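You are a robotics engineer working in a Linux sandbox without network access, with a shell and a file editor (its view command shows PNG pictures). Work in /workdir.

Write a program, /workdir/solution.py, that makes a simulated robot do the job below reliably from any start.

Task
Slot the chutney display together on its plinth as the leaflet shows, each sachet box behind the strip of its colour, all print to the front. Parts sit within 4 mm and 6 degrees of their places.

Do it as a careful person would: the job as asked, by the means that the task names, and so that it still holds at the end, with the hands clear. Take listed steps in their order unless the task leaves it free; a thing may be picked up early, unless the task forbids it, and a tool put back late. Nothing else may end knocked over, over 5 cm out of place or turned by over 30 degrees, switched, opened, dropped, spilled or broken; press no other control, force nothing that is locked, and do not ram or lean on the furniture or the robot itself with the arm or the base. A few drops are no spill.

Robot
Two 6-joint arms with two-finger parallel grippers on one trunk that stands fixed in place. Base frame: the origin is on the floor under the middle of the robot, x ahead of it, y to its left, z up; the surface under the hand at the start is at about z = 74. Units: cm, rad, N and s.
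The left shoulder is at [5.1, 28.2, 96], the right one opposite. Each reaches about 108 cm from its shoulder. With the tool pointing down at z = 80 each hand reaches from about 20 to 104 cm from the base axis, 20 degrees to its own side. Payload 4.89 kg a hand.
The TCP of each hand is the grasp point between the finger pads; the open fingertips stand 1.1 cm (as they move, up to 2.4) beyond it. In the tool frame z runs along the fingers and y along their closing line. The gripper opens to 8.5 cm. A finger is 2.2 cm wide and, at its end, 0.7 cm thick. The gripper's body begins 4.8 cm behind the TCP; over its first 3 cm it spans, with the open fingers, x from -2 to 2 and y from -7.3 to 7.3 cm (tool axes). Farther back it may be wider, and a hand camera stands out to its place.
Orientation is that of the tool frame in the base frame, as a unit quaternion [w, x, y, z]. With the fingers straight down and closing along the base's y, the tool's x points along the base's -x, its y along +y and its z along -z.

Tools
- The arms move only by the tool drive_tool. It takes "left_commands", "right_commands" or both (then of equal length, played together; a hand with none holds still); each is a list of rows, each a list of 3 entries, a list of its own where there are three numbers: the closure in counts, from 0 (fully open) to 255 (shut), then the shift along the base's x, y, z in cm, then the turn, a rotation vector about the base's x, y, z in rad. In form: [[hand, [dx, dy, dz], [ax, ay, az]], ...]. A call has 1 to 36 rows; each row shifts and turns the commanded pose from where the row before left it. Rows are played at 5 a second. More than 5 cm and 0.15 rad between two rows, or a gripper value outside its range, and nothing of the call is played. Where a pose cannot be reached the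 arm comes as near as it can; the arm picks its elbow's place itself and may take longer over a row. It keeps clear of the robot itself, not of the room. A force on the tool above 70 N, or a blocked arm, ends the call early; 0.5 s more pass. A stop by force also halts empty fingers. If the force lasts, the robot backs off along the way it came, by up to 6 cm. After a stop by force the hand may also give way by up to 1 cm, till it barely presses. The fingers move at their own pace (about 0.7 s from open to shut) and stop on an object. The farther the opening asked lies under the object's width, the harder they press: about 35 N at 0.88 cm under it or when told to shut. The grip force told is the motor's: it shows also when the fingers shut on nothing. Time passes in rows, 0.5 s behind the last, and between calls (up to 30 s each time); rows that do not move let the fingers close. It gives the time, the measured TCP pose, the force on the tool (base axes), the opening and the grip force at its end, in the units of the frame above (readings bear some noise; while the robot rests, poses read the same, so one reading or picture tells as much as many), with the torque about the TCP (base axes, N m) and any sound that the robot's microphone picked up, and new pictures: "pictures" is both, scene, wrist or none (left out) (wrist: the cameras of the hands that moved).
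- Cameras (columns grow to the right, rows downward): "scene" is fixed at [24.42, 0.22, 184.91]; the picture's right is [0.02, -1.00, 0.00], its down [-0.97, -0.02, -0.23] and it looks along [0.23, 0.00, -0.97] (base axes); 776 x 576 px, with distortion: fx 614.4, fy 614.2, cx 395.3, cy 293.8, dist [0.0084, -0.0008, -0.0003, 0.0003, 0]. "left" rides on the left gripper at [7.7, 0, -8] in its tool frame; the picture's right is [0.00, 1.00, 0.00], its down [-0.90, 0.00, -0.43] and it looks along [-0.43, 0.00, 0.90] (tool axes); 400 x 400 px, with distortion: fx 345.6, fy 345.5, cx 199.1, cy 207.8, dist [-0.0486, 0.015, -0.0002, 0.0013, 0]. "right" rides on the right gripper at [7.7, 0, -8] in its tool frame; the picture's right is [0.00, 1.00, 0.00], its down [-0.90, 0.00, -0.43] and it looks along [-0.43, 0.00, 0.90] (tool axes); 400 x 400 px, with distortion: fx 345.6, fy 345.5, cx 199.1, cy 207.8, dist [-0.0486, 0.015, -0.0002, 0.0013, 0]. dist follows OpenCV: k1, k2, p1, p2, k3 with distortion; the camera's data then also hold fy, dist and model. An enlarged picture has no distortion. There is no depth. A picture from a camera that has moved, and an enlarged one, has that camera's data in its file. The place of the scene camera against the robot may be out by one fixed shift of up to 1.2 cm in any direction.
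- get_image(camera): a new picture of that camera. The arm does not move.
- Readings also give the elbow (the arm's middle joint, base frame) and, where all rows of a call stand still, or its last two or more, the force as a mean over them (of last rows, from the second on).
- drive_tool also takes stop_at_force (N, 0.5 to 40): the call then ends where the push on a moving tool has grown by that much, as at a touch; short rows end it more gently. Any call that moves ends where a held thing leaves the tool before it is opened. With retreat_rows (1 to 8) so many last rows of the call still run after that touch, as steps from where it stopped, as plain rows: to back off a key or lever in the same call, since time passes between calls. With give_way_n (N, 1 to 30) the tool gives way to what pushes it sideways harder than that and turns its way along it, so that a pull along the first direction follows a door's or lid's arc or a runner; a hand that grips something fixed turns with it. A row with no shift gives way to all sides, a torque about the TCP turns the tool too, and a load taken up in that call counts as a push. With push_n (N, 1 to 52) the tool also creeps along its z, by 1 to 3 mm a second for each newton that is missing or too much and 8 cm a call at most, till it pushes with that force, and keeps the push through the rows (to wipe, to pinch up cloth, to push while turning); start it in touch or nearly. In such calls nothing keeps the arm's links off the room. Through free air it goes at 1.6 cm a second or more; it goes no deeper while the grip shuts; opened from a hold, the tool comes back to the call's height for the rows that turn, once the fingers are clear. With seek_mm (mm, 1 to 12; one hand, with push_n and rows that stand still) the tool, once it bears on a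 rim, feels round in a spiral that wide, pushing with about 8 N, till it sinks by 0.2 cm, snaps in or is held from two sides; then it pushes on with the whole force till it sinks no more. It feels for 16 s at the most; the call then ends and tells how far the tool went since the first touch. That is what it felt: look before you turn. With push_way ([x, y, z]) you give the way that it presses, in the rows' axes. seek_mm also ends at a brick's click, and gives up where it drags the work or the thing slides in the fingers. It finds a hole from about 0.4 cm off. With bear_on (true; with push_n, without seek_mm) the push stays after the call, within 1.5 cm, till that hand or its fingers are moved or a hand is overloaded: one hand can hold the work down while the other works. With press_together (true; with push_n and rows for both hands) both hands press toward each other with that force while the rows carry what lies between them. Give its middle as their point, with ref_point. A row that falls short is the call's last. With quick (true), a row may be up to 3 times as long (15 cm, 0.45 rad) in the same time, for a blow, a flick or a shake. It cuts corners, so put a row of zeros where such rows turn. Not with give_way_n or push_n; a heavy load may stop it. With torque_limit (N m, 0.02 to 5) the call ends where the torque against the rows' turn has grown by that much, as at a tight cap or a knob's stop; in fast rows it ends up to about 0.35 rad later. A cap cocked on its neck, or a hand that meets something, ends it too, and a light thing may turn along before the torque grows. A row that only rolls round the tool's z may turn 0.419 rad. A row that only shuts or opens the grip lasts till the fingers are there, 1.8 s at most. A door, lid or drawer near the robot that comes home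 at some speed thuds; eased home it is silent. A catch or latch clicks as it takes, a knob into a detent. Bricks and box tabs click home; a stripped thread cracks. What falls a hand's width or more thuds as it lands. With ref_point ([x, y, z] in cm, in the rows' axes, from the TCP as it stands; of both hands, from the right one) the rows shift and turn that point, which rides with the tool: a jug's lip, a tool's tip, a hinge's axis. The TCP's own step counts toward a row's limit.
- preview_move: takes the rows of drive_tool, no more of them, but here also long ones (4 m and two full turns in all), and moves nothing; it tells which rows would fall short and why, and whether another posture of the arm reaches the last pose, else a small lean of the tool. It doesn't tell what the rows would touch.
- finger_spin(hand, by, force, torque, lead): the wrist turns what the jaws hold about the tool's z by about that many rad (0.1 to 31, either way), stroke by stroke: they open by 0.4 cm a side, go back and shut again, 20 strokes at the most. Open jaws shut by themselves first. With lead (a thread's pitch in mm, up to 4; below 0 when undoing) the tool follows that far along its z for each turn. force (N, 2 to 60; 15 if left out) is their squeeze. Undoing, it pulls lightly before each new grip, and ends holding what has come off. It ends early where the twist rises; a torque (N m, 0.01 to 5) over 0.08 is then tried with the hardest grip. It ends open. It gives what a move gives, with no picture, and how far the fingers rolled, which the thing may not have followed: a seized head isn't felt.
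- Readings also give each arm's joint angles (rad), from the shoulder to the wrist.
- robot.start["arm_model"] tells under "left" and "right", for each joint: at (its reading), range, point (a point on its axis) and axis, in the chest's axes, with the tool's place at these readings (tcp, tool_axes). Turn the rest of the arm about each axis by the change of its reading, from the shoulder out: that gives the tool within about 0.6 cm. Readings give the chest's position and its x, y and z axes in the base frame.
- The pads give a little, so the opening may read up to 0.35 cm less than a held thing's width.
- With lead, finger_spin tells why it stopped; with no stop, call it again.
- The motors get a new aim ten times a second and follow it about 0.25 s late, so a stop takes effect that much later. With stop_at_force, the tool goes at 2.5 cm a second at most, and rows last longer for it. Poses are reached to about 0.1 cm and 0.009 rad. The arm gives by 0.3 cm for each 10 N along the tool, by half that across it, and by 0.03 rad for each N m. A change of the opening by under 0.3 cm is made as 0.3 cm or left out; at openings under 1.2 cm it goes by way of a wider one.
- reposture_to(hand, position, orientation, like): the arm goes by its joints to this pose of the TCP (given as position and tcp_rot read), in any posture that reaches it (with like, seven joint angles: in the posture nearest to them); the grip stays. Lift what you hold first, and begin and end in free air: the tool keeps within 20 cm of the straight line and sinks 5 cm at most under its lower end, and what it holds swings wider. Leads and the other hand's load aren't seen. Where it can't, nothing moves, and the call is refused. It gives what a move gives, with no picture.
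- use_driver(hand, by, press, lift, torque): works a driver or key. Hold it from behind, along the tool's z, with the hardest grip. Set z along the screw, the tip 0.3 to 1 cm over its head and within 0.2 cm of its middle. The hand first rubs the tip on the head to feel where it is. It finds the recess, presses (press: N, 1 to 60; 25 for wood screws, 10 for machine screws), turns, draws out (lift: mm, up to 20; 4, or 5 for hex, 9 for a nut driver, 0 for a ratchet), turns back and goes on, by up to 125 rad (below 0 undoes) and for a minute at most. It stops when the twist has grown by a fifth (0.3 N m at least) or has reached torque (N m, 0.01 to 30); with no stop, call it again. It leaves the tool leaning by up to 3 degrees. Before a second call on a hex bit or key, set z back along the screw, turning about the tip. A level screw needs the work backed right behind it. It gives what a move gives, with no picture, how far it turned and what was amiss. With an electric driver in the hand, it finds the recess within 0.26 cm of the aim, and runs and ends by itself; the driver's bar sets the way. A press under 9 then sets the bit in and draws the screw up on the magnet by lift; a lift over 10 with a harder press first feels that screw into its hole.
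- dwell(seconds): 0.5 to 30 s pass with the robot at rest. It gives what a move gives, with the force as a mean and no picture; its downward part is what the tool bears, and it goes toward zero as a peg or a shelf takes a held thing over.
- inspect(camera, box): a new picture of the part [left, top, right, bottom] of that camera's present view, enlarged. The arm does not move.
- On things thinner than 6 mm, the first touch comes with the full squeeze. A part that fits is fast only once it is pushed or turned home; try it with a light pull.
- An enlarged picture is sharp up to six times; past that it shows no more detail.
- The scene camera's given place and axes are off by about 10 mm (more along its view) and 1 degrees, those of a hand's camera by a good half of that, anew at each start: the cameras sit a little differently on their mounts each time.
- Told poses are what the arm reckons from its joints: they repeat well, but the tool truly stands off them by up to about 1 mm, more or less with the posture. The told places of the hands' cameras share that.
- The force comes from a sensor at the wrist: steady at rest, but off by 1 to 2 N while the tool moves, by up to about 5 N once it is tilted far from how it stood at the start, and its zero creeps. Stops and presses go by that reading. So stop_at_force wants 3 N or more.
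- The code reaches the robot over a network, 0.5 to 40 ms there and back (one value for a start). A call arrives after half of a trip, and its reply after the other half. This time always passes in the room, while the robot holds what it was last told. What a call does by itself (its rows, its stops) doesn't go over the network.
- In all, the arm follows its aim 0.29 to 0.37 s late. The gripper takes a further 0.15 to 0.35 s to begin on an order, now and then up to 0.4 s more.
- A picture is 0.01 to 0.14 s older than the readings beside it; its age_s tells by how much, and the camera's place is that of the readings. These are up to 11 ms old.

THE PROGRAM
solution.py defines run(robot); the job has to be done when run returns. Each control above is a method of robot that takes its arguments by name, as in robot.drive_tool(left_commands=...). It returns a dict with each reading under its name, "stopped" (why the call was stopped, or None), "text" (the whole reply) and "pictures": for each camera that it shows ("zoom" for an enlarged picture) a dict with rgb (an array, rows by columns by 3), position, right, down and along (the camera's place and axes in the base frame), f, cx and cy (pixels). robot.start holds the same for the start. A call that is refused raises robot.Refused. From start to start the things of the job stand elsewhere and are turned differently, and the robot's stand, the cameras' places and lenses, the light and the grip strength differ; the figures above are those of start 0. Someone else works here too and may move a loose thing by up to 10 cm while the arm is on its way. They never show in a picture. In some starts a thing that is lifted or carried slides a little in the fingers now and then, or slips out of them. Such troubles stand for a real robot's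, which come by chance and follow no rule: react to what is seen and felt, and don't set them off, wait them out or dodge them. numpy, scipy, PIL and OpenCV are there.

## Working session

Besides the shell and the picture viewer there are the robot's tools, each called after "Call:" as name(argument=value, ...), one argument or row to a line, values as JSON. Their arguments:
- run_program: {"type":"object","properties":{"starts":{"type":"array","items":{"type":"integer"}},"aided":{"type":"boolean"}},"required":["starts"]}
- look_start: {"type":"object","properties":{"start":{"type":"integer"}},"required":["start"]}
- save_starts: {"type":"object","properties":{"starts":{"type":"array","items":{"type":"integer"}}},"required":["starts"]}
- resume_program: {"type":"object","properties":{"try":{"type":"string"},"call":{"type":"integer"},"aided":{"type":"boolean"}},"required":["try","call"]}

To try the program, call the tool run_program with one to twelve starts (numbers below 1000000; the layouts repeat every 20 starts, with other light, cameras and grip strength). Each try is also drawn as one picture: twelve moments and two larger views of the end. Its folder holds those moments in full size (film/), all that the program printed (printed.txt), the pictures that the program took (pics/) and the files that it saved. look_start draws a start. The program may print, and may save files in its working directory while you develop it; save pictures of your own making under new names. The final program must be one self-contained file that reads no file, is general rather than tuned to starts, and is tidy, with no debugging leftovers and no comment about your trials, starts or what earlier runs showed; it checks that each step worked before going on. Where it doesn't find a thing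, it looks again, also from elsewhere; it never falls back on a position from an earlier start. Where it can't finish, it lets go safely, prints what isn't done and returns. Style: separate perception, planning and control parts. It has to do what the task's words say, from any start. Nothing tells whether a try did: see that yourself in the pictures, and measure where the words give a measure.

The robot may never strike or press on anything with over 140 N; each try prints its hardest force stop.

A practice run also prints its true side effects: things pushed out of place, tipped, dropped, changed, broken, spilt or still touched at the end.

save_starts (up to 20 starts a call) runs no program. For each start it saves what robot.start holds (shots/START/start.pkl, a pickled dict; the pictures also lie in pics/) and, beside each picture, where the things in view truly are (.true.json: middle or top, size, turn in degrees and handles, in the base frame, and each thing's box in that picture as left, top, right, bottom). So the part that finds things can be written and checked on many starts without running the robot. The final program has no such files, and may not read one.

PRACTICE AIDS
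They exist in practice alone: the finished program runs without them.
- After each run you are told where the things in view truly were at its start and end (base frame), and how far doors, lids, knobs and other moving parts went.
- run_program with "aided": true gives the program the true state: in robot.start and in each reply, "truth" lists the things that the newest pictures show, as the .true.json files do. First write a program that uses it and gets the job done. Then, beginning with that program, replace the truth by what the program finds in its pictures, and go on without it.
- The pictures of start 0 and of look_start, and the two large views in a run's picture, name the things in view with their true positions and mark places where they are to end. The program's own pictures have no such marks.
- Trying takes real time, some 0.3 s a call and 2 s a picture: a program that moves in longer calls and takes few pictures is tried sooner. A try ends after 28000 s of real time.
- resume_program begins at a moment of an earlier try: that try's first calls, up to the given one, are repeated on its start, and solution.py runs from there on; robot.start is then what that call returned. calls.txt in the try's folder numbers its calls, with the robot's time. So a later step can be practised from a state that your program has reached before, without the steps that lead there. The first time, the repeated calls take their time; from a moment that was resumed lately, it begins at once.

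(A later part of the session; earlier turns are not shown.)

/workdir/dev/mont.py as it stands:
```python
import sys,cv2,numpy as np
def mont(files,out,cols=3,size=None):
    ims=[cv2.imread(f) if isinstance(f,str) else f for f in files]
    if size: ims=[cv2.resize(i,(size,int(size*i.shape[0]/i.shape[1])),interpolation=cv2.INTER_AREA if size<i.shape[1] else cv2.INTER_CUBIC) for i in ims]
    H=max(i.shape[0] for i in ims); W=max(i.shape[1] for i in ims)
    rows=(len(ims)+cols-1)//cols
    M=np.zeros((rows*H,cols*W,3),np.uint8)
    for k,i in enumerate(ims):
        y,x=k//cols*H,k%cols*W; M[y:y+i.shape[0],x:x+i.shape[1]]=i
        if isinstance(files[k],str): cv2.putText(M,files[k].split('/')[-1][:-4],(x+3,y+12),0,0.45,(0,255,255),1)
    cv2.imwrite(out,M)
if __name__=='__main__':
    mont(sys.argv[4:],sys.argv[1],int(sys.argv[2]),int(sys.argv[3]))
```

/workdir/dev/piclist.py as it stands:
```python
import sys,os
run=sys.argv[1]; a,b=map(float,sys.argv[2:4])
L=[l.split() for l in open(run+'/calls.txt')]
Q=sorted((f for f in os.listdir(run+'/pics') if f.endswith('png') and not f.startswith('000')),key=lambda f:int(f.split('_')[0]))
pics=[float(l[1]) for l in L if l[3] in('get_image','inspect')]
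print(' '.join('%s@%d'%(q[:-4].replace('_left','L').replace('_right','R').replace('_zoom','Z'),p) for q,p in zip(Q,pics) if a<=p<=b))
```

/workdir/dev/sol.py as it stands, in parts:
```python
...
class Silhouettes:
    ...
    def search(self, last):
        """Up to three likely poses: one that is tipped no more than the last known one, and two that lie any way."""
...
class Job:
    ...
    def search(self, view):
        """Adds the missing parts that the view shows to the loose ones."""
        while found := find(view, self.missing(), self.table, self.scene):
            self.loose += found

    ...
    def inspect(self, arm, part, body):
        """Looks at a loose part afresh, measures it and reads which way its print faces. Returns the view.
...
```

Call:
run_program(
  starts=[41,48,49,50],
)

```text
start 41: the program ran to its end; ended at 1055 s after 688 calls; force stops 0; side effects: none; picture: runs/063_start41/film.png
truly, at the start (base frame, cm): display plinth middle [58.7, -7.1, 75.2], turned -89.0 degrees; stepped rib middle [61.6, 29.6, 84.0], turned -85.0 degrees; stepped rib middle [66.6, 30.0, 84.0], turned -85.0 degrees; stepped rib middle [71.6, 30.4, 84.0], turned -85.0 degrees; display tread middle [42.5, -34.8, 75.6], turned -86.0 degrees; orange front strip middle [46.7, 28.2, 77.6], turned -85.0 degrees; mango sachet box middle [66.6, -31.5, 76.8], turned -97.0 degrees; display tread middle [50.8, -34.2, 75.6], turned -86.0 degrees; green front strip middle [51.7, 28.7, 77.6], turned -85.0 degrees; mint sachet box middle [40.8, 6.9, 76.8], turned -85.0 degrees; display tread middle [59.0, -33.7, 75.6], turned -86.0 degrees; purple front strip middle [41.7, 27.8, 77.6], turned -85.0 degrees; date sachet box middle [72.5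, -32.0, 76.8], turned -90.0 degrees; red header board middle [56.7, 29.1, 81.1], turned -85.0 degrees; star flag middle [69.6, -44.5, 85.2], turned -88.0 degrees; tread rest middle [50.8, -34.2, 74.7], turned -86.0 degrees
truly, at the end (base frame, cm): display plinth middle [58.6, -7.2, 75.2], turned -90.0 degrees; stepped rib middle [58.6, 0.4, 83.9], turned 0.0 degrees; stepped rib middle [58.6, -7.2, 83.9], turned 0.0 degrees; stepped rib middle [58.6, -14.7, 83.9], turned 0.0 degrees; display tread middle [52.4, -7.2, 80.6], turned -90.0 degrees; orange front strip middle [49.6, -7.2, 79.8], turned -90.0 degrees; mango sachet box middle [52.3, -7.2, 83.7], turned -89.0 degrees; display tread middle [58.4, -7.2, 85.1], turned -90.0 degrees; green front strip middle [55.6, -7.2, 84.3], turned -90.0 degrees; mint sachet box middle [58.4, -7.2, 88.2], turned -90.0 degrees; display tread middle [64.3, -7.1, 89.6], turned -90.0 degrees; purple front strip middle [61.6, -7.1, 88.8], turned -90.0 degrees; date sachet box middle [64.3, -7.2, 92.7], turned -90.0 degrees; red header board middle [67.6, -7.1, 95.9], turned -90.0 degrees; star flag middle [52.5, -19.3, 85.2], turned -90.0 degrees; coriander sauce bottle middle [51.2, -59.2, 84.2], turned -55.0 degrees
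The display is built.

start 48: the program ran to its end; ended at 820 s after 538 calls; force stops 0; side effects: none; picture: runs/063_start48/film.png
truly, at the start (base frame, cm): display plinth middle [64.4, -2.3, 75.2], turned -92.0 degrees; stepped rib middle [73.7, 30.2, 84.0], turned -86.0 degrees; stepped rib middle [78.7, 30.6, 84.0], turned -86.0 degrees; stepped rib middle [83.7, 30.9, 84.0], turned -86.0 degrees; display tread middle [46.5, -31.2, 75.6], turned -82.0 degrees; orange front strip middle [58.7, 29.3, 77.6], turned -86.0 degrees; mango sachet box middle [71.0, -26.0, 76.8], turned -94.0 degrees; display tread middle [54.7, -30.0, 75.6], turned -82.0 degrees; green front strip middle [63.7, 29.6, 77.6], turned -86.0 degrees; mint sachet box middle [47.0, -0.4, 76.8], turned -116.0 degrees; display tread middle [62.9, -28.8, 75.6], turned -82.0 degrees; purple front strip middle [53.7, 29.0, 77.6], turned -86.0 degrees; date sachet box middle [77.0, -27.0, 76.8], turned -92.0 degrees; red header board middle [68.7, 29.9, 81.1], turned -86.0 degrees; star flag middle [70.7, -41.2, 85.2], turned -107.0 degrees; board stand middle [68.7, 29.9, 75.0], turned -86.0 degrees
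truly, at the end (base frame, cm): display plinth middle [64.5, -2.3, 75.2], turned -92.0 degrees; stepped rib middle [64.7, 5.2, 83.9], turned -2.0 degrees; stepped rib middle [64.4, -2.3, 83.9], turned -2.0 degrees; stepped rib middle [64.2, -9.8, 83.9], turned -2.0 degrees; display tread middle [58.2, -2.0, 80.6], turned -92.0 degrees; orange front strip middle [55.4, -2.0, 79.8], turned -92.0 degrees; mango sachet box middle [58.0, -2.1, 83.7], turned -92.0 degrees; display tread middle [64.1, -2.3, 85.1], turned -92.0 degrees; green front strip middle [61.4, -2.2, 84.3], turned -92.0 degrees; mint sachet box middle [64.1, -2.2, 88.2], turned -92.0 degrees; display tread middle [70.1, -2.5, 89.6], turned -92.0 degrees; purple front strip middle [67.4, -2.4, 88.8], turned -92.0 degrees; date sachet box middle [70.2, -2.5, 92.7], turned -92.0 degrees; red header board middle [73.4, -2.6, 95.9], turned -92.0 degrees; star flag middle [57.8, -14.1, 85.2], turned -92.0 degrees; coriander sauce bottle middle [56.2, -54.2, 84.2], turned -55.0 degrees
The display is built.

start 49: the program ran to its end; ended at 863 s after 575 calls; force stops 0; side effects: none; picture: runs/063_start49/film.png
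truly, at the start (base frame, cm): display plinth middle [60.7, -5.9, 75.2], turned -83.0 degrees; stepped rib middle [63.7, 29.6, 84.0], turned -81.0 degrees; stepped rib middle [68.7, 30.3, 84.0], turned -81.0 degrees; stepped rib middle [73.6, 31.1, 84.0], turned -81.0 degrees; display tread middle [41.8, -35.1, 75.6], turned -82.0 degrees; orange front strip middle [48.9, 27.2, 77.6], turned -81.0 degrees; mango sachet box middle [67.1, -31.7, 76.8], turned -92.0 degrees; display tread middle [50.0, -33.9, 75.6], turned -82.0 degrees; green front strip middle [53.9, 28.0, 77.6], turned -81.0 degrees; mint sachet box middle [42.0, -2.9, 76.8], turned -99.0 degrees; display tread middle [58.3, -32.6, 75.6], turned -82.0 degrees; purple front strip middle [44.0, 26.4, 77.6], turned -81.0 degrees; date sachet box middle [72.1, -31.1, 76.8], turned -90.0 degrees; red header board middle [58.8, 28.8, 81.1], turned -81.0 degrees; star flag middle [69.3, -44.4, 85.2], turned -81.0 degrees; board stand middle [58.8, 28.8, 75.0], turned -81.0 degrees
truly, at the end (base frame, cm): display plinth middle [60.7, -5.9, 75.2], turned -83.0 degrees; stepped rib middle [59.7, 1.5, 83.9], turned 7.0 degrees; stepped rib middle [60.6, -5.9, 83.9], turned 7.0 degrees; stepped rib middle [61.6, -13.4, 83.9], turned 7.0 degrees; display tread middle [54.4, -6.7, 80.6], turned -83.0 degrees; orange front strip middle [51.7, -7.1, 79.8], turned -83.0 degrees; mango sachet box middle [54.4, -6.8, 83.7], turned -83.0 degrees; display tread middle [60.3, -5.9, 85.1], turned -83.0 degrees; green front strip middle [57.7, -6.3, 84.3], turned -83.0 degrees; mint sachet box middle [60.3, -5.9, 88.2], turned -83.0 degrees; display tread middle [66.2, -5.2, 89.6], turned -83.0 degrees; purple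 front strip middle [63.6, -5.5, 88.8], turned -83.0 degrees; date sachet box middle [66.3, -5.3, 92.7], turned -83.0 degrees; red header board middle [69.6, -4.7, 95.9], turned -83.0 degrees; star flag middle [56.1, -18.7, 85.2], turned -83.0 degrees; coriander sauce bottle middle [51.2, -59.2, 84.2], turned -55.0 degrees
The display is built.

start 50: the program ran to its end; ended at 578 s after 404 calls; force stops 0; side effects: none; picture: runs/063_start50/film.png
truly, at the start (base frame, cm): display plinth middle [59.7, 2.7, 75.2], turned -101.0 degrees; stepped rib middle [65.4, 32.1, 84.0], turned -91.0 degrees; stepped rib middle [70.4, 32.0, 84.0], turned -91.0 degrees; stepped rib middle [75.4, 32.0, 84.0], turned -91.0 degrees; display tread middle [40.3, -32.6, 75.6], turned -86.0 degrees; orange front strip middle [50.4, 32.3, 77.6], turned -91.0 degrees; mango sachet box middle [68.0, -27.3, 76.8], turned -89.0 degrees; display tread middle [48.5, -32.0, 75.6], turned -86.0 degrees; green front strip middle [55.4, 32.2, 77.6], turned -91.0 degrees; mint sachet box middle [41.4, 2.2, 76.8], turned -78.0 degrees; display tread middle [56.8, -31.4, 75.6], turned -86.0 degrees; purple front strip middle [45.4, 32.3, 77.6], turned -91.0 degrees; date sachet box middle [72.5, -27.0, 76.8], turned -90.0 degrees; red header board middle [60.4, 32.1, 81.1], turned -91.0 degrees; star flag middle [68.1, -40.5, 85.2], turned -103.0 degrees; tread rest middle [48.5, -32.0, 74.7], turned -86.0 degrees
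truly, at the end (base frame, cm): display plinth middle [59.7, 2.7, 75.2], turned -101.0 degrees; stepped rib middle [60.8, 14.2, 85.9], turned -12.0 degrees; stepped rib middle [59.8, 2.9, 84.0], turned -11.0 degrees; stepped rib middle [58.7, -4.4, 84.9], turned -11.0 degrees; display tread middle [53.2, 7.8, 81.7], turned -100.0 degrees; orange front strip middle [50.5, 32.2, 77.6], turned -91.0 degrees; mango sachet box middle [68.0, -27.3, 76.8], turned -89.0 degrees; display tread middle [58.9, 7.1, 86.2], turned -102.0 degrees; green front strip middle [55.5, 32.3, 77.6], turned -91.0 degrees; mint sachet box middle [41.4, 2.2, 76.8], turned -78.0 degrees; display tread middle [63.3, 2.3, 89.9], turned -79.0 degrees; purple front strip middle [45.5, 32.4, 77.6], turned -91.0 degrees; date sachet box middle [72.5, -27.0, 76.8], turned -90.0 degrees; red header board middle [60.5, 32.2, 81.1], turned -91.0 degrees; star flag middle [68.1, -40.5, 85.2], turned -103.0 degrees; coriander sauce bottle middle [51.2, -54.2, 84.2], turned -55.0 degrees
Stopped: the plinth was not found again.
Not in place: orange strip, green strip, purple strip, orange box, green box, purple box, header, flag
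```

View /workdir/runs/063_start50/film.png

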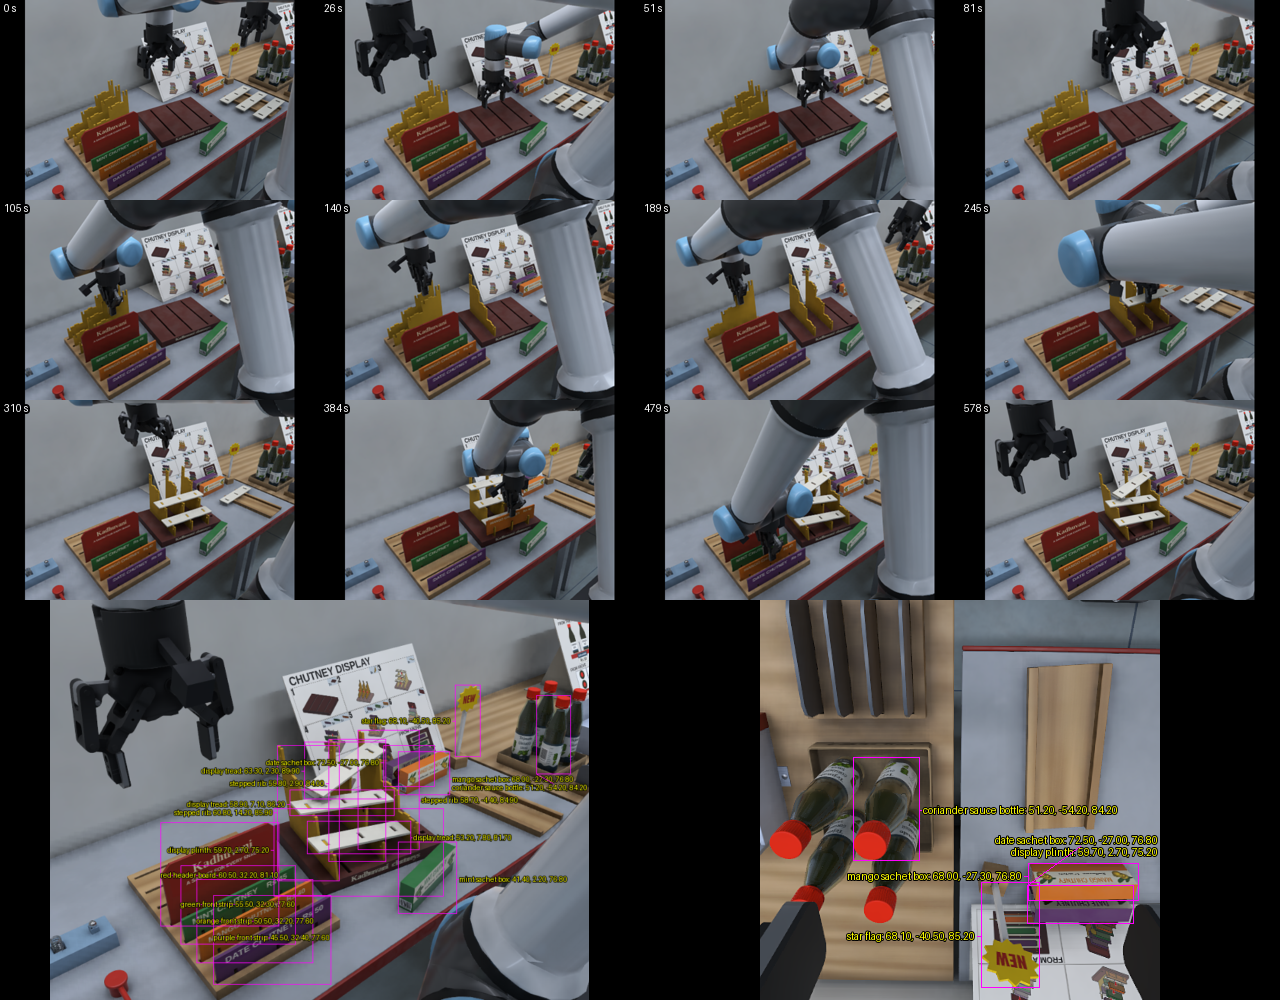

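```bash
cd /workdir && python3 dev/piclist.py runs/063_start50 270 600; ls runs/063_start50/film; awk '$2>320 && $2<500' runs/063_start50/calls.txt | grep -v preview | awk '{printf "%s:%s:%s ", $1,$2,substr($4,1,3)}'
```

```text
225R@275 234Z@293 235R@293 239Z@298 240R@298 243Z@303 244R@303 252Z@313 257R@320 266Z@337 267R@337 271Z@343 272R@343 276Z@347 277R@347 283Z@355 288L@362 297Z@377 298L@377 304Z@387 305L@387 307Z@388 308L@388 313Z@397 314L@397 320Z@406 321L@406 326Z@415 327L@415 332Z@423 333L@423 335Z@425 336L@425 355Z@468 360L@475 369Z@489 370L@489 373Z@491 374L@491 377Z@493 378L@493 390R@523 394R@527 399L@533 404R@536 408L@539 412R@543 416L@546 420L@550 424R@554 428R@558 432L@561 438R@568 442R@573 446L@575
00_0s.png
01_26s.png
02_51s.png
03_81s.png
04_105s.png
05_140s.png
06_189s.png
07_245s.png
08_310s.png
09_384s.png
10_479s.png
11_578s.png
223:320.4:dri 224:320.4:get 226:321.9:dri 227:324.3:dri 228:326.5:dri 229:328.7:dri 230:334.0:dri 231:337.5:dri 232:337.5:ins 233:337.5:get 234:339.1:dri 235:341.0:dri 236:343.1:dri 237:343.1:ins 238:343.1:get 239:344.8:dri 240:347.5:dri 241:347.5:ins 242:347.5:get 243:349.3:dri 245:352.4:dri 247:355.7:dri 248:355.7:ins 250:357.9:dri 252:362.8:dri 253:362.9:get 255:364.2:dri 256:366.9:dri 257:368.4:dri 258:370.7:dri 259:374.8:dri 260:377.0:dri 261:377.0:ins 262:377.1:get 263:378.9:dri 264:380.6:dri 265:384.2:dri 266:387.1:dri 267:387.1:ins 268:387.1:get 269:388.8:dri 270:388.8:ins 271:388.8:get 272:390.5:dri 273:391.9:dri 274:394.9:dri 275:397.3:dri 276:397.4:ins 277:397.4:get 278:399.2:dri 279:400.9:dri 280:404.0:dri 281:406.4:dri 282:406.4:ins 283:406.5:get 284:408.4:dri 285:410.0:dri 286:412.8:dri 287:415.1:dri 288:415.1:ins 289:415.1:get 290:416.7:dri 291:418.2:dri 292:421.1:dri 293:423.6:dri 294:423.6:ins 295:423.6:get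 296:425.4:dri 297:425.4:ins 298:425.5:get 299:427.1:dri 300:428.8:dri 301:431.8:dri 302:434.2:dri 303:438.1:dri 304:440.2:dri 305:443.9:dri 306:448.7:dri 307:450.6:dri 308:453.5:dri 309:460.6:dri 311:461.9:dri 312:464.0:dri 314:468.3:dri 315:468.3:ins 317:470.5:dri 319:475.4:dri 320:475.4:get 322:476.8:dri 323:479.5:dri 324:481.1:dri 325:483.4:dri 326:487.5:dri 327:489.5:dri 328:489.5:ins 329:489.5:get 331:491.4:dri 332:491.4:ins 333:491.4:get 335:493.3:dri 336:493.3:ins 337:493.3:get 338:497.6:dri 339:499.6:dri 
```

```bash
cd /workdir && P=runs/063_start50/pics; python3 dev/mont.py /tmp/a.png 4 400 $P/243_zoom.png $P/257_right.png $P/266_zoom.png $P/267_right.png $P/271_zoom.png $P/272_right.png $P/276_zoom.png $P/277_right.png $P/297_zoom.png $P/298_left.png $P/304_zoom.png $P/305_left.png
```

```text
(no output)
```

View /tmp/a.png

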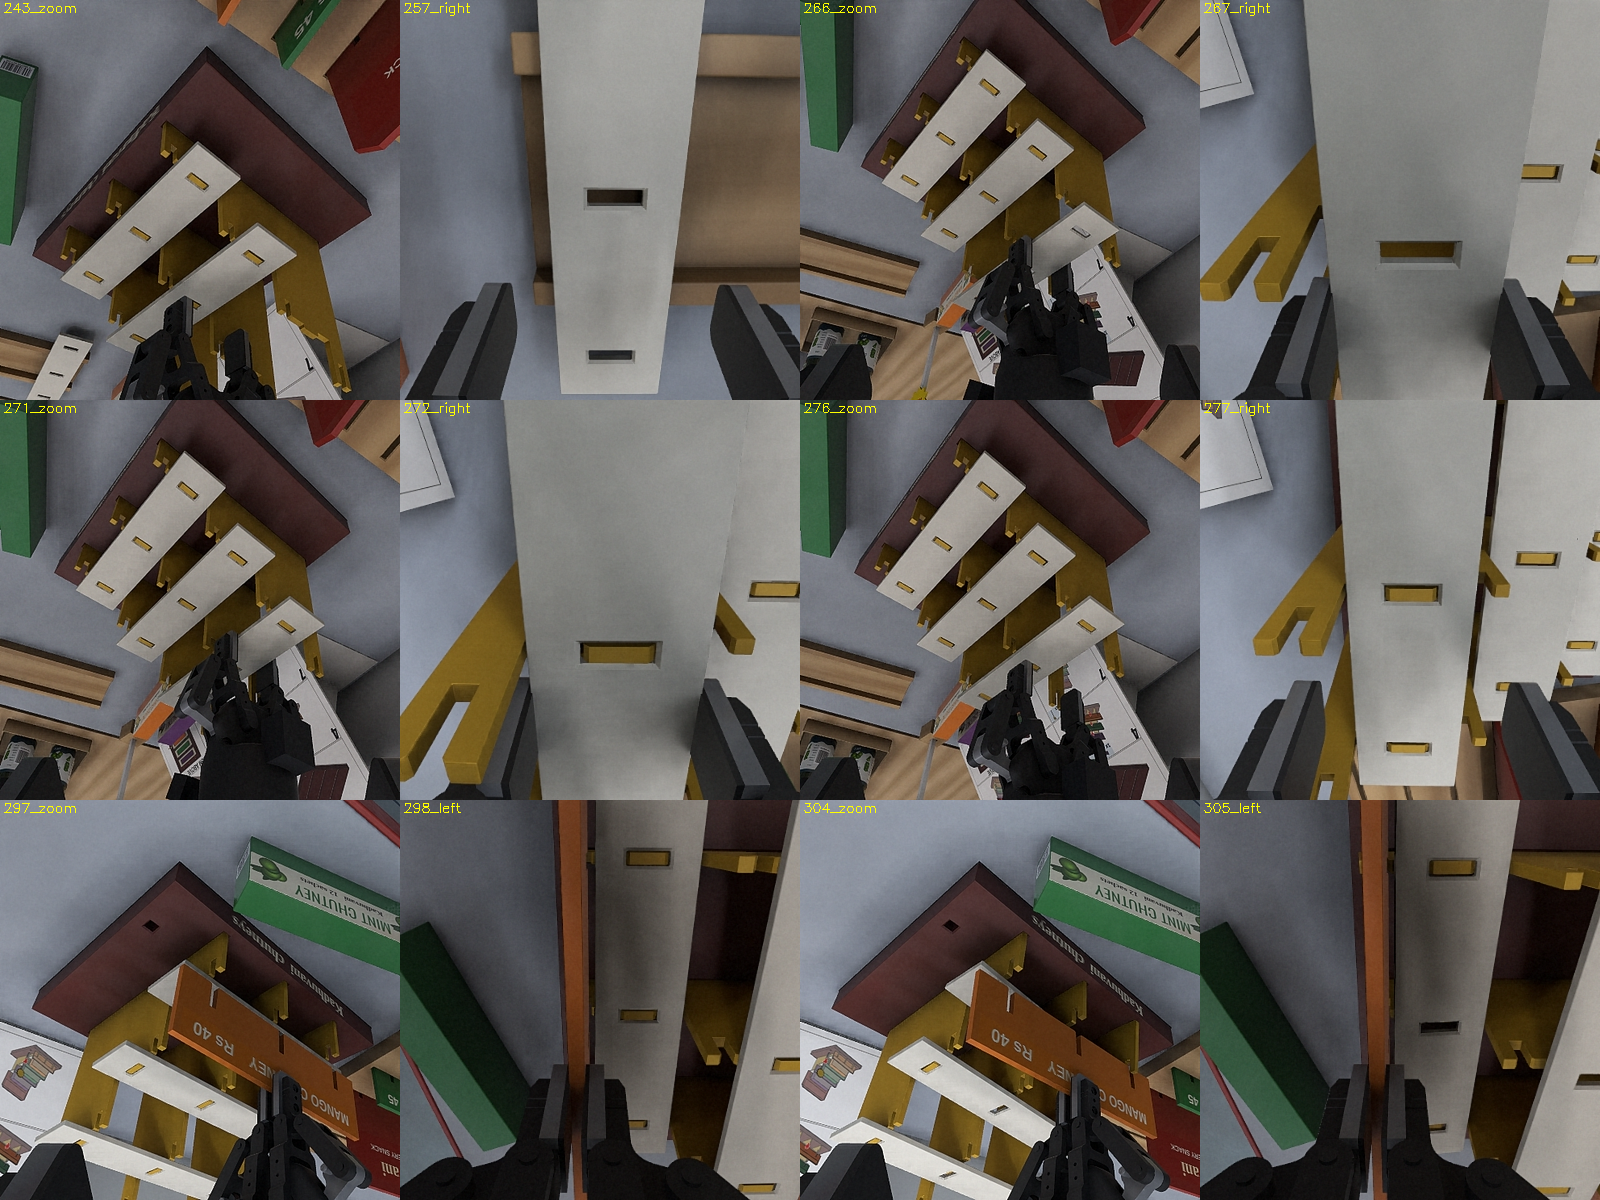

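```bash
cd /workdir && cp solution.py dev/final_v2.py && sed -n '106,160p' src/20_kit.py; sed -n 1,56p src/20_kit.py | sed -n '7,56p'; sed -n '/^def way_in/,/^def way_home/p' src/40_planning.py; cat > solution.py <<'E'
def run(robot):
    print(robot.start["text"][:900])
    for cam, box in (("right", [100, 100, 300, 300]), ("left", [100, 100, 300, 300])):
        robot.get_image(camera=cam)
        robot.inspect(camera=cam, box=box)
    print(robot.dwell(seconds=1)["left_contact_force"])
E
```

```text
@dataclass(frozen=True, eq=False)
class Kind:
    """What is common to parts of one shape, and how they are handled."""
    shape: Shape
    rest: float       # height of its foot over the table where it is stored
    sunk: float       # how much of it a holder or its own shadow hides there
    grip: tuple       # where the fingertips go; a negative x is mirrored to the side away from the camera
    width: float      # between the pads
    squeeze: float    # how far under that width the fingers are sent
    slack: float      # and how far over it to let go
    entry: float      # how high over its place it may first touch the display
    push: float       # the force at which setting it down is stopped

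    def squeeze_across(self, width):
        """The squeeze for a grip of any width. A carton gives the more, the wider the grip."""
        return self.squeeze + (0.16 * (width - self.width) if self.shape is BOX else 0)


RIBS = Kind(RIB, 0.6, 1.5, (3.3, 0, 11.6), BOARD, BOARD, 0.9, 2.0, 12)
TREADS = Kind(TREAD, 1.4, 0.0, (-2.2, 0, -0.4), 4.6, 0.45, 0.9, 0.6, 9)
STRIPS = Kind(STRIP, 0.6, 1.5, (0, 0, 4.55), BOARD, BOARD, 0.9, 3.6, 10)
BOXES = Kind(BOX, 0.0, 0.1, (0, 0, 3.9), 2.8, 0.35, 0.4, 2.3, 5)
HEADERS = Kind(HEADER, 0.6, 1.5, (0, 0, 9.7), BOARD, BOARD, 0.9, 4.0, 10)
FLAGS = Kind(FLAG, 0.55, 2.5, (0, -0.15, 15.8), 1.1, 0.9, 2.2, 2.0, 8)
BOARDS = (RIBS, STRIPS, HEADERS)  # they come upright in the stand


@dataclass(frozen=True, eq=False)
class Part:
    name: str
    kind: Kind
    colour: str
    place: np.ndarray  # in the plinth's frame

    def looks_like(self, body):
        return body.shape is self.kind.shape and body.colour == self.colour


def leaflet_steps():
    """The parts in the leaflet's order."""
    tiers = [(name, colour, front, GROOVE_FLOOR + height) for name, colour, front, height
             in zip(("lowest", "middle", "top"), ("orange", "green", "purple"), STEP_FRONTS, STEP_HEIGHTS)]
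    parts = [Part(f"{name} rib", RIBS, "gold", upright(x, 0, GROOVE_FLOOR, np.pi / 2))
             for name, x in zip(("left", "middle", "right"), RIB_PLACES)]
    parts += [Part(f"{name} tread", TREADS, "cream", upright(0, y + TAB_BEHIND, z)) for name, _, y, z in tiers]
    parts += [Part(f"{colour} strip", STRIPS, colour, upright(0, y + NOTCH_BEHIND, z - NOTCH_DEPTH - STRIP_SLOT))
              for _, colour, y, z in tiers]
    parts += [Part(f"{colour} box", BOXES, colour, upright(0, y + TAB_BEHIND, z + BOARD)) for _, colour, y, z in tiers]
    header_foot = GROOVE_FLOOR + POST_TOP - POST_NOTCH_DEPTH - HEADER_SLOT
    parts.append(Part("header", HEADERS, "red", upright(0, POST_MIDDLE, header_foot)))
    parts.append(Part("flag", FLAGS, "yellow", upright(*FLAG_HOLE, GROOVE_FLOOR)))
    return parts


PARTS = leaflet_steps()
# Print faces -y. So in the plinth's frame x runs to the onlooker's right and y to the back.

BOARD = 0.5                      # thickness of ribs, treads, strips and header
SLOT, CHAMFER = 0.6, 0.12        # of the grooves, notches and holes that take them
PLINTH_TOP = 2.5
GROOVE_FLOOR = 0.5
RIB_PLACES = (-7.5, 0.0, 7.5)    # along the plinth's x
STEP_FRONTS = (-9.9, -3.9, 2.1)  # along a rib
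STEP_HEIGHTS = (5.9, 10.4, 14.9)
NOTCH_BEHIND, NOTCH_DEPTH = 0.9, 1.5
TAB_BEHIND = 3.6
POST_MIDDLE, POST_TOP, POST_NOTCH_DEPTH = 9.0, 18.9, 2.0
STRIP_SLOT, HEADER_SLOT = 2.1, 2.0
FLAG_HOLE = (12.0, -6.0)
LABEL_HEIGHT = 1.4               # of the bar codes on a box's ends
STAND_PITCH = 5.0                # between the slots of the stand in which the boards come
STAND_SLOTS = STAND_PITCH * np.arange(-3, 4)
STAND_TOP = 2.0


def notch(middle, level, depth):
    """A stretch of outline with a notch whose mouth is chamfered; depth is signed."""
    left, right, inner = middle - SLOT / 2, middle + SLOT / 2, level + np.sign(depth) * CHAMFER
    return [(left - CHAMFER, level), (left, inner), (left, level + depth),
            (right, level + depth), (right, inner), (right + CHAMFER, level)]


def rib_shape():
    outline = [(9.9, 0), (-9.9, 0)]
    for front, height in zip(STEP_FRONTS, STEP_HEIGHTS):
        tab = front + TAB_BEHIND
        outline += [(front, height)] + notch(front + NOTCH_BEHIND, height, -NOTCH_DEPTH)
        outline += [(tab - 0.9, height), (tab - 0.9, height + 0.35), (tab - 0.75, height + 0.5),
                    (tab + 0.75, height + 0.5), (tab + 0.9, height + 0.35), (tab + 0.9, height),
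                    (front + 6, height)]
    outline += [(8.1, POST_TOP)] + notch(POST_MIDDLE, POST_TOP, -POST_NOTCH_DEPTH) + [(9.9, POST_TOP)]
    return Shape([Prism(outline, 1, -BOARD / 2, BOARD / 2)], anchor=(4.2, 0, 14.6))


def slotted_shape(height, slot, print_from, corner=0.0):
    outline = [(-10.5, 0)] + [p for x in RIB_PLACES for p in notch(x, 0, slot)] + [(10.5, 0)]
    if corner:
        outline += [(10.5, height - corner), (10.5 - corner, height),
                    (corner - 10.5, height), (-10.5, height - corner)]
    else:
        outline += [(10.5, height), (-10.5, height)]
    return Shape([Prism(outline, 1, -BOARD / 2, BOARD / 2)], print_area=(-8.5, 8.5, print_from, height - 0.7))


def throats(holes, top):
def way_in(kind):
    """The poses, relative to its place, by which a part goes in: from where it hovers to just below its seat.

    A tread comes down well in front of the next step and is then moved back.
    """
    if kind is RIBS:
        return by_corner(RIB, kind.entry, 0.0)
    front = -0.6 if kind is TREADS else 0
    return [pose((0, y, z)) for y, z in ((front, kind.entry + HOVER), (0, kind.entry + 0.5), (0, -0.1))]


def way_home(kind):
```

Call:
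resume_program(
  try="runs/063_start50",
  call=265,
)

```text
start 50: the program ran to its end; ended at 386 s after 5 calls; force stops 0; side effects: none; picture: runs/064_start50/film.png
truly, at the start (base frame, cm): display plinth middle [59.7, 2.7, 75.2], turned -101.0 degrees; stepped rib middle [65.4, 32.1, 84.0], turned -91.0 degrees; stepped rib middle [70.4, 32.0, 84.0], turned -91.0 degrees; stepped rib middle [75.4, 32.0, 84.0], turned -91.0 degrees; display tread middle [40.3, -32.6, 75.6], turned -86.0 degrees; orange front strip middle [50.4, 32.3, 77.6], turned -91.0 degrees; mango sachet box middle [68.0, -27.3, 76.8], turned -89.0 degrees; display tread middle [48.5, -32.0, 75.6], turned -86.0 degrees; green front strip middle [55.4, 32.2, 77.6], turned -91.0 degrees; mint sachet box middle [41.4, 2.2, 76.8], turned -78.0 degrees; display tread middle [56.8, -31.4, 75.6], turned -86.0 degrees; purple front strip middle [45.4, 32.3, 77.6], turned -91.0 degrees; date sachet box middle [72.5, -27.0, 76.8], turned -90.0 degrees; red header board middle [60.4, 32.1, 81.1], turned -91.0 degrees; star flag middle [68.1, -40.5, 85.2], turned -103.0 degrees; tread rest middle [48.5, -32.0, 74.7], turned -86.0 degrees
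truly, at the end (base frame, cm): display plinth middle [59.7, 2.7, 75.2], turned -101.0 degrees; stepped rib middle [61.2, 10.0, 84.0], turned -11.0 degrees; stepped rib middle [59.7, 2.7, 83.9], turned -11.0 degrees; stepped rib middle [58.3, -4.7, 84.0], turned -11.0 degrees; display tread middle [53.6, 3.8, 80.7], turned -101.0 degrees; orange front strip middle [50.9, 4.4, 80.8], turned -101.0 degrees; mango sachet box middle [68.0, -27.3, 76.8], turned -89.0 degrees; display tread middle [59.4, 2.7, 85.2], turned -101.0 degrees; green front strip middle [55.4, 32.2, 77.6], turned -91.0 degrees; mint sachet box middle [41.4, 2.2, 76.8], turned -78.0 degrees; display tread middle [65.3, 1.6, 89.7], turned -101.0 degrees; purple front strip middle [45.4, 32.3, 77.6], turned -91.0 degrees; date sachet box middle [72.5, -27.0, 76.8], turned -90.0 degrees; red header board middle [60.4, 32.1, 81.1], turned -91.0 degrees; star flag middle [68.1, -40.5, 85.2], turned -103.0 degrees; board stand middle [60.4, 32.1, 75.0], turned -91.0 degrees
time: 384.2
left_position: [50.96, 4.44, 84.76]
left_tcp_rot: [0.0, 0.771, 0.637, 0.0]
left_contact_force: [-0.6, 3.0, -1.2]
left_wrist_torque: [0.13, -0.07, -0.02]
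left_width: 0.53
left_grip_force: 20.2
left_joint angles: [0.466, 0.424, 0.0, 1.864, 2.288, 1.571, -1.295]
left_elbow: [21.3, 33.5, 134.7]
right_position: [33.51, -8.98, 103.25]
right_tcp_rot: [0.199, -0.313, 0.926, 0.07]
right_contact_force: [0.3, -0.1, -1.7]
right_wrist_torque: [0.05, -0.04, 0.02]
right_width: 8.53
right_grip_force: 0.0
right_joint angles: [0.525, -0.363, 0.0, 2.314, 2.374, 1.513, -0.115]
right_elbow: [-7.38, -48.89, 135.7]
left joints allow a turn about the tool's z of: [1.745, -4.363]
chest position: [-0.01, 0.0, 96.02]
chest axes: [[1.0, 0.0, 0.0], [0.0, 1.0, 0.0], [0.0, 0.0, 1.0]]
stopped in row 16 (left hand): the force on the tool changed by as much as was asked; the commanded pose now lies on the row
[-0.9, 3.1, -1.3]
```

```bash
cd /workdir && ls runs/064_start50/pics | grep png | tail -5; python3 dev/mont.py /tmp/a.png 2 750 $(ls runs/064_start50/pics/*.png | tail -4); echo; grep -h "lowered.*strip\|lowered header" runs/04[2-9]*/log.txt runs/05*/log.txt runs/061*/log.txt | sed 's/  */ /g' | awk '{print}' | python3 -c "
import sys,re,numpy as np
R=[]
for l in sys.stdin:
    m=re.search(r'lowered (.*?) (-?\d+\.\d+) (\[.*?\]) (\[.*?\])',l); R.append((m[1],float(m[2]),np.array(eval(m[3])),np.array(eval(m[4]))))
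for n in ('orange strip','green strip','purple strip','header'):
    r=[x for x in R if x[0]==n]; print(n,len(r),'short:',[(x[1],x[2].tolist()) for x in r if x[1]>0.15]); print('   lateral',np.percentile([np.hypot(*x[2][:2]) for x in r],[50,90,100]).round(1),'torque',np.percentile([np.hypot(*x[3][:2]) for x in r],[50,90,100]).round(2))
"; grep -c "NOTE again" runs/04[2-9]*/log.txt runs/05*/log.txt | grep -v ":0"
```

```text
304_right.png
305_zoom.png
306_left.png
307_zoom.png

orange strip 26 short: [(1.36, [0.4, 0.0, 1.3])]
   lateral [0.9 2.1 2.8] torque [0.12 0.27 0.34]
green strip 27 short: [(1.37, [0.6, 0.5, 1.4]), (0.37, [0.8, -0.7, 0.9])]
   lateral [0.8 1.2 4.2] torque [0.12 0.24 0.31]
purple strip 26 short: [(1.34, [1.5, -1.1, 1.4])]
   lateral [0.9 2.  3.3] torque [0.15 0.3  0.35]
header 24 short: [(1.88, [1.4, 0.0, 0.0]), (4.0, [-0.2, -0.1, 0.0]), (2.0, [0.7, 0.3, 0.8]), (1.83, [1.3, -0.9, -0.3])]
   lateral [0.9 1.8 3.3] torque [0.15 0.25 0.32]
runs/042_start31/log.txt:1
runs/042_start33/log.txt:1
runs/042_start34/log.txt:1
runs/047_start31/log.txt:1
runs/048_start4/log.txt:1
runs/049_start5/log.txt:1
runs/049_start7/log.txt:1
runs/052_start10/log.txt:1
runs/056_start1/log.txt:1
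runs/056_start8/log.txt:1
```

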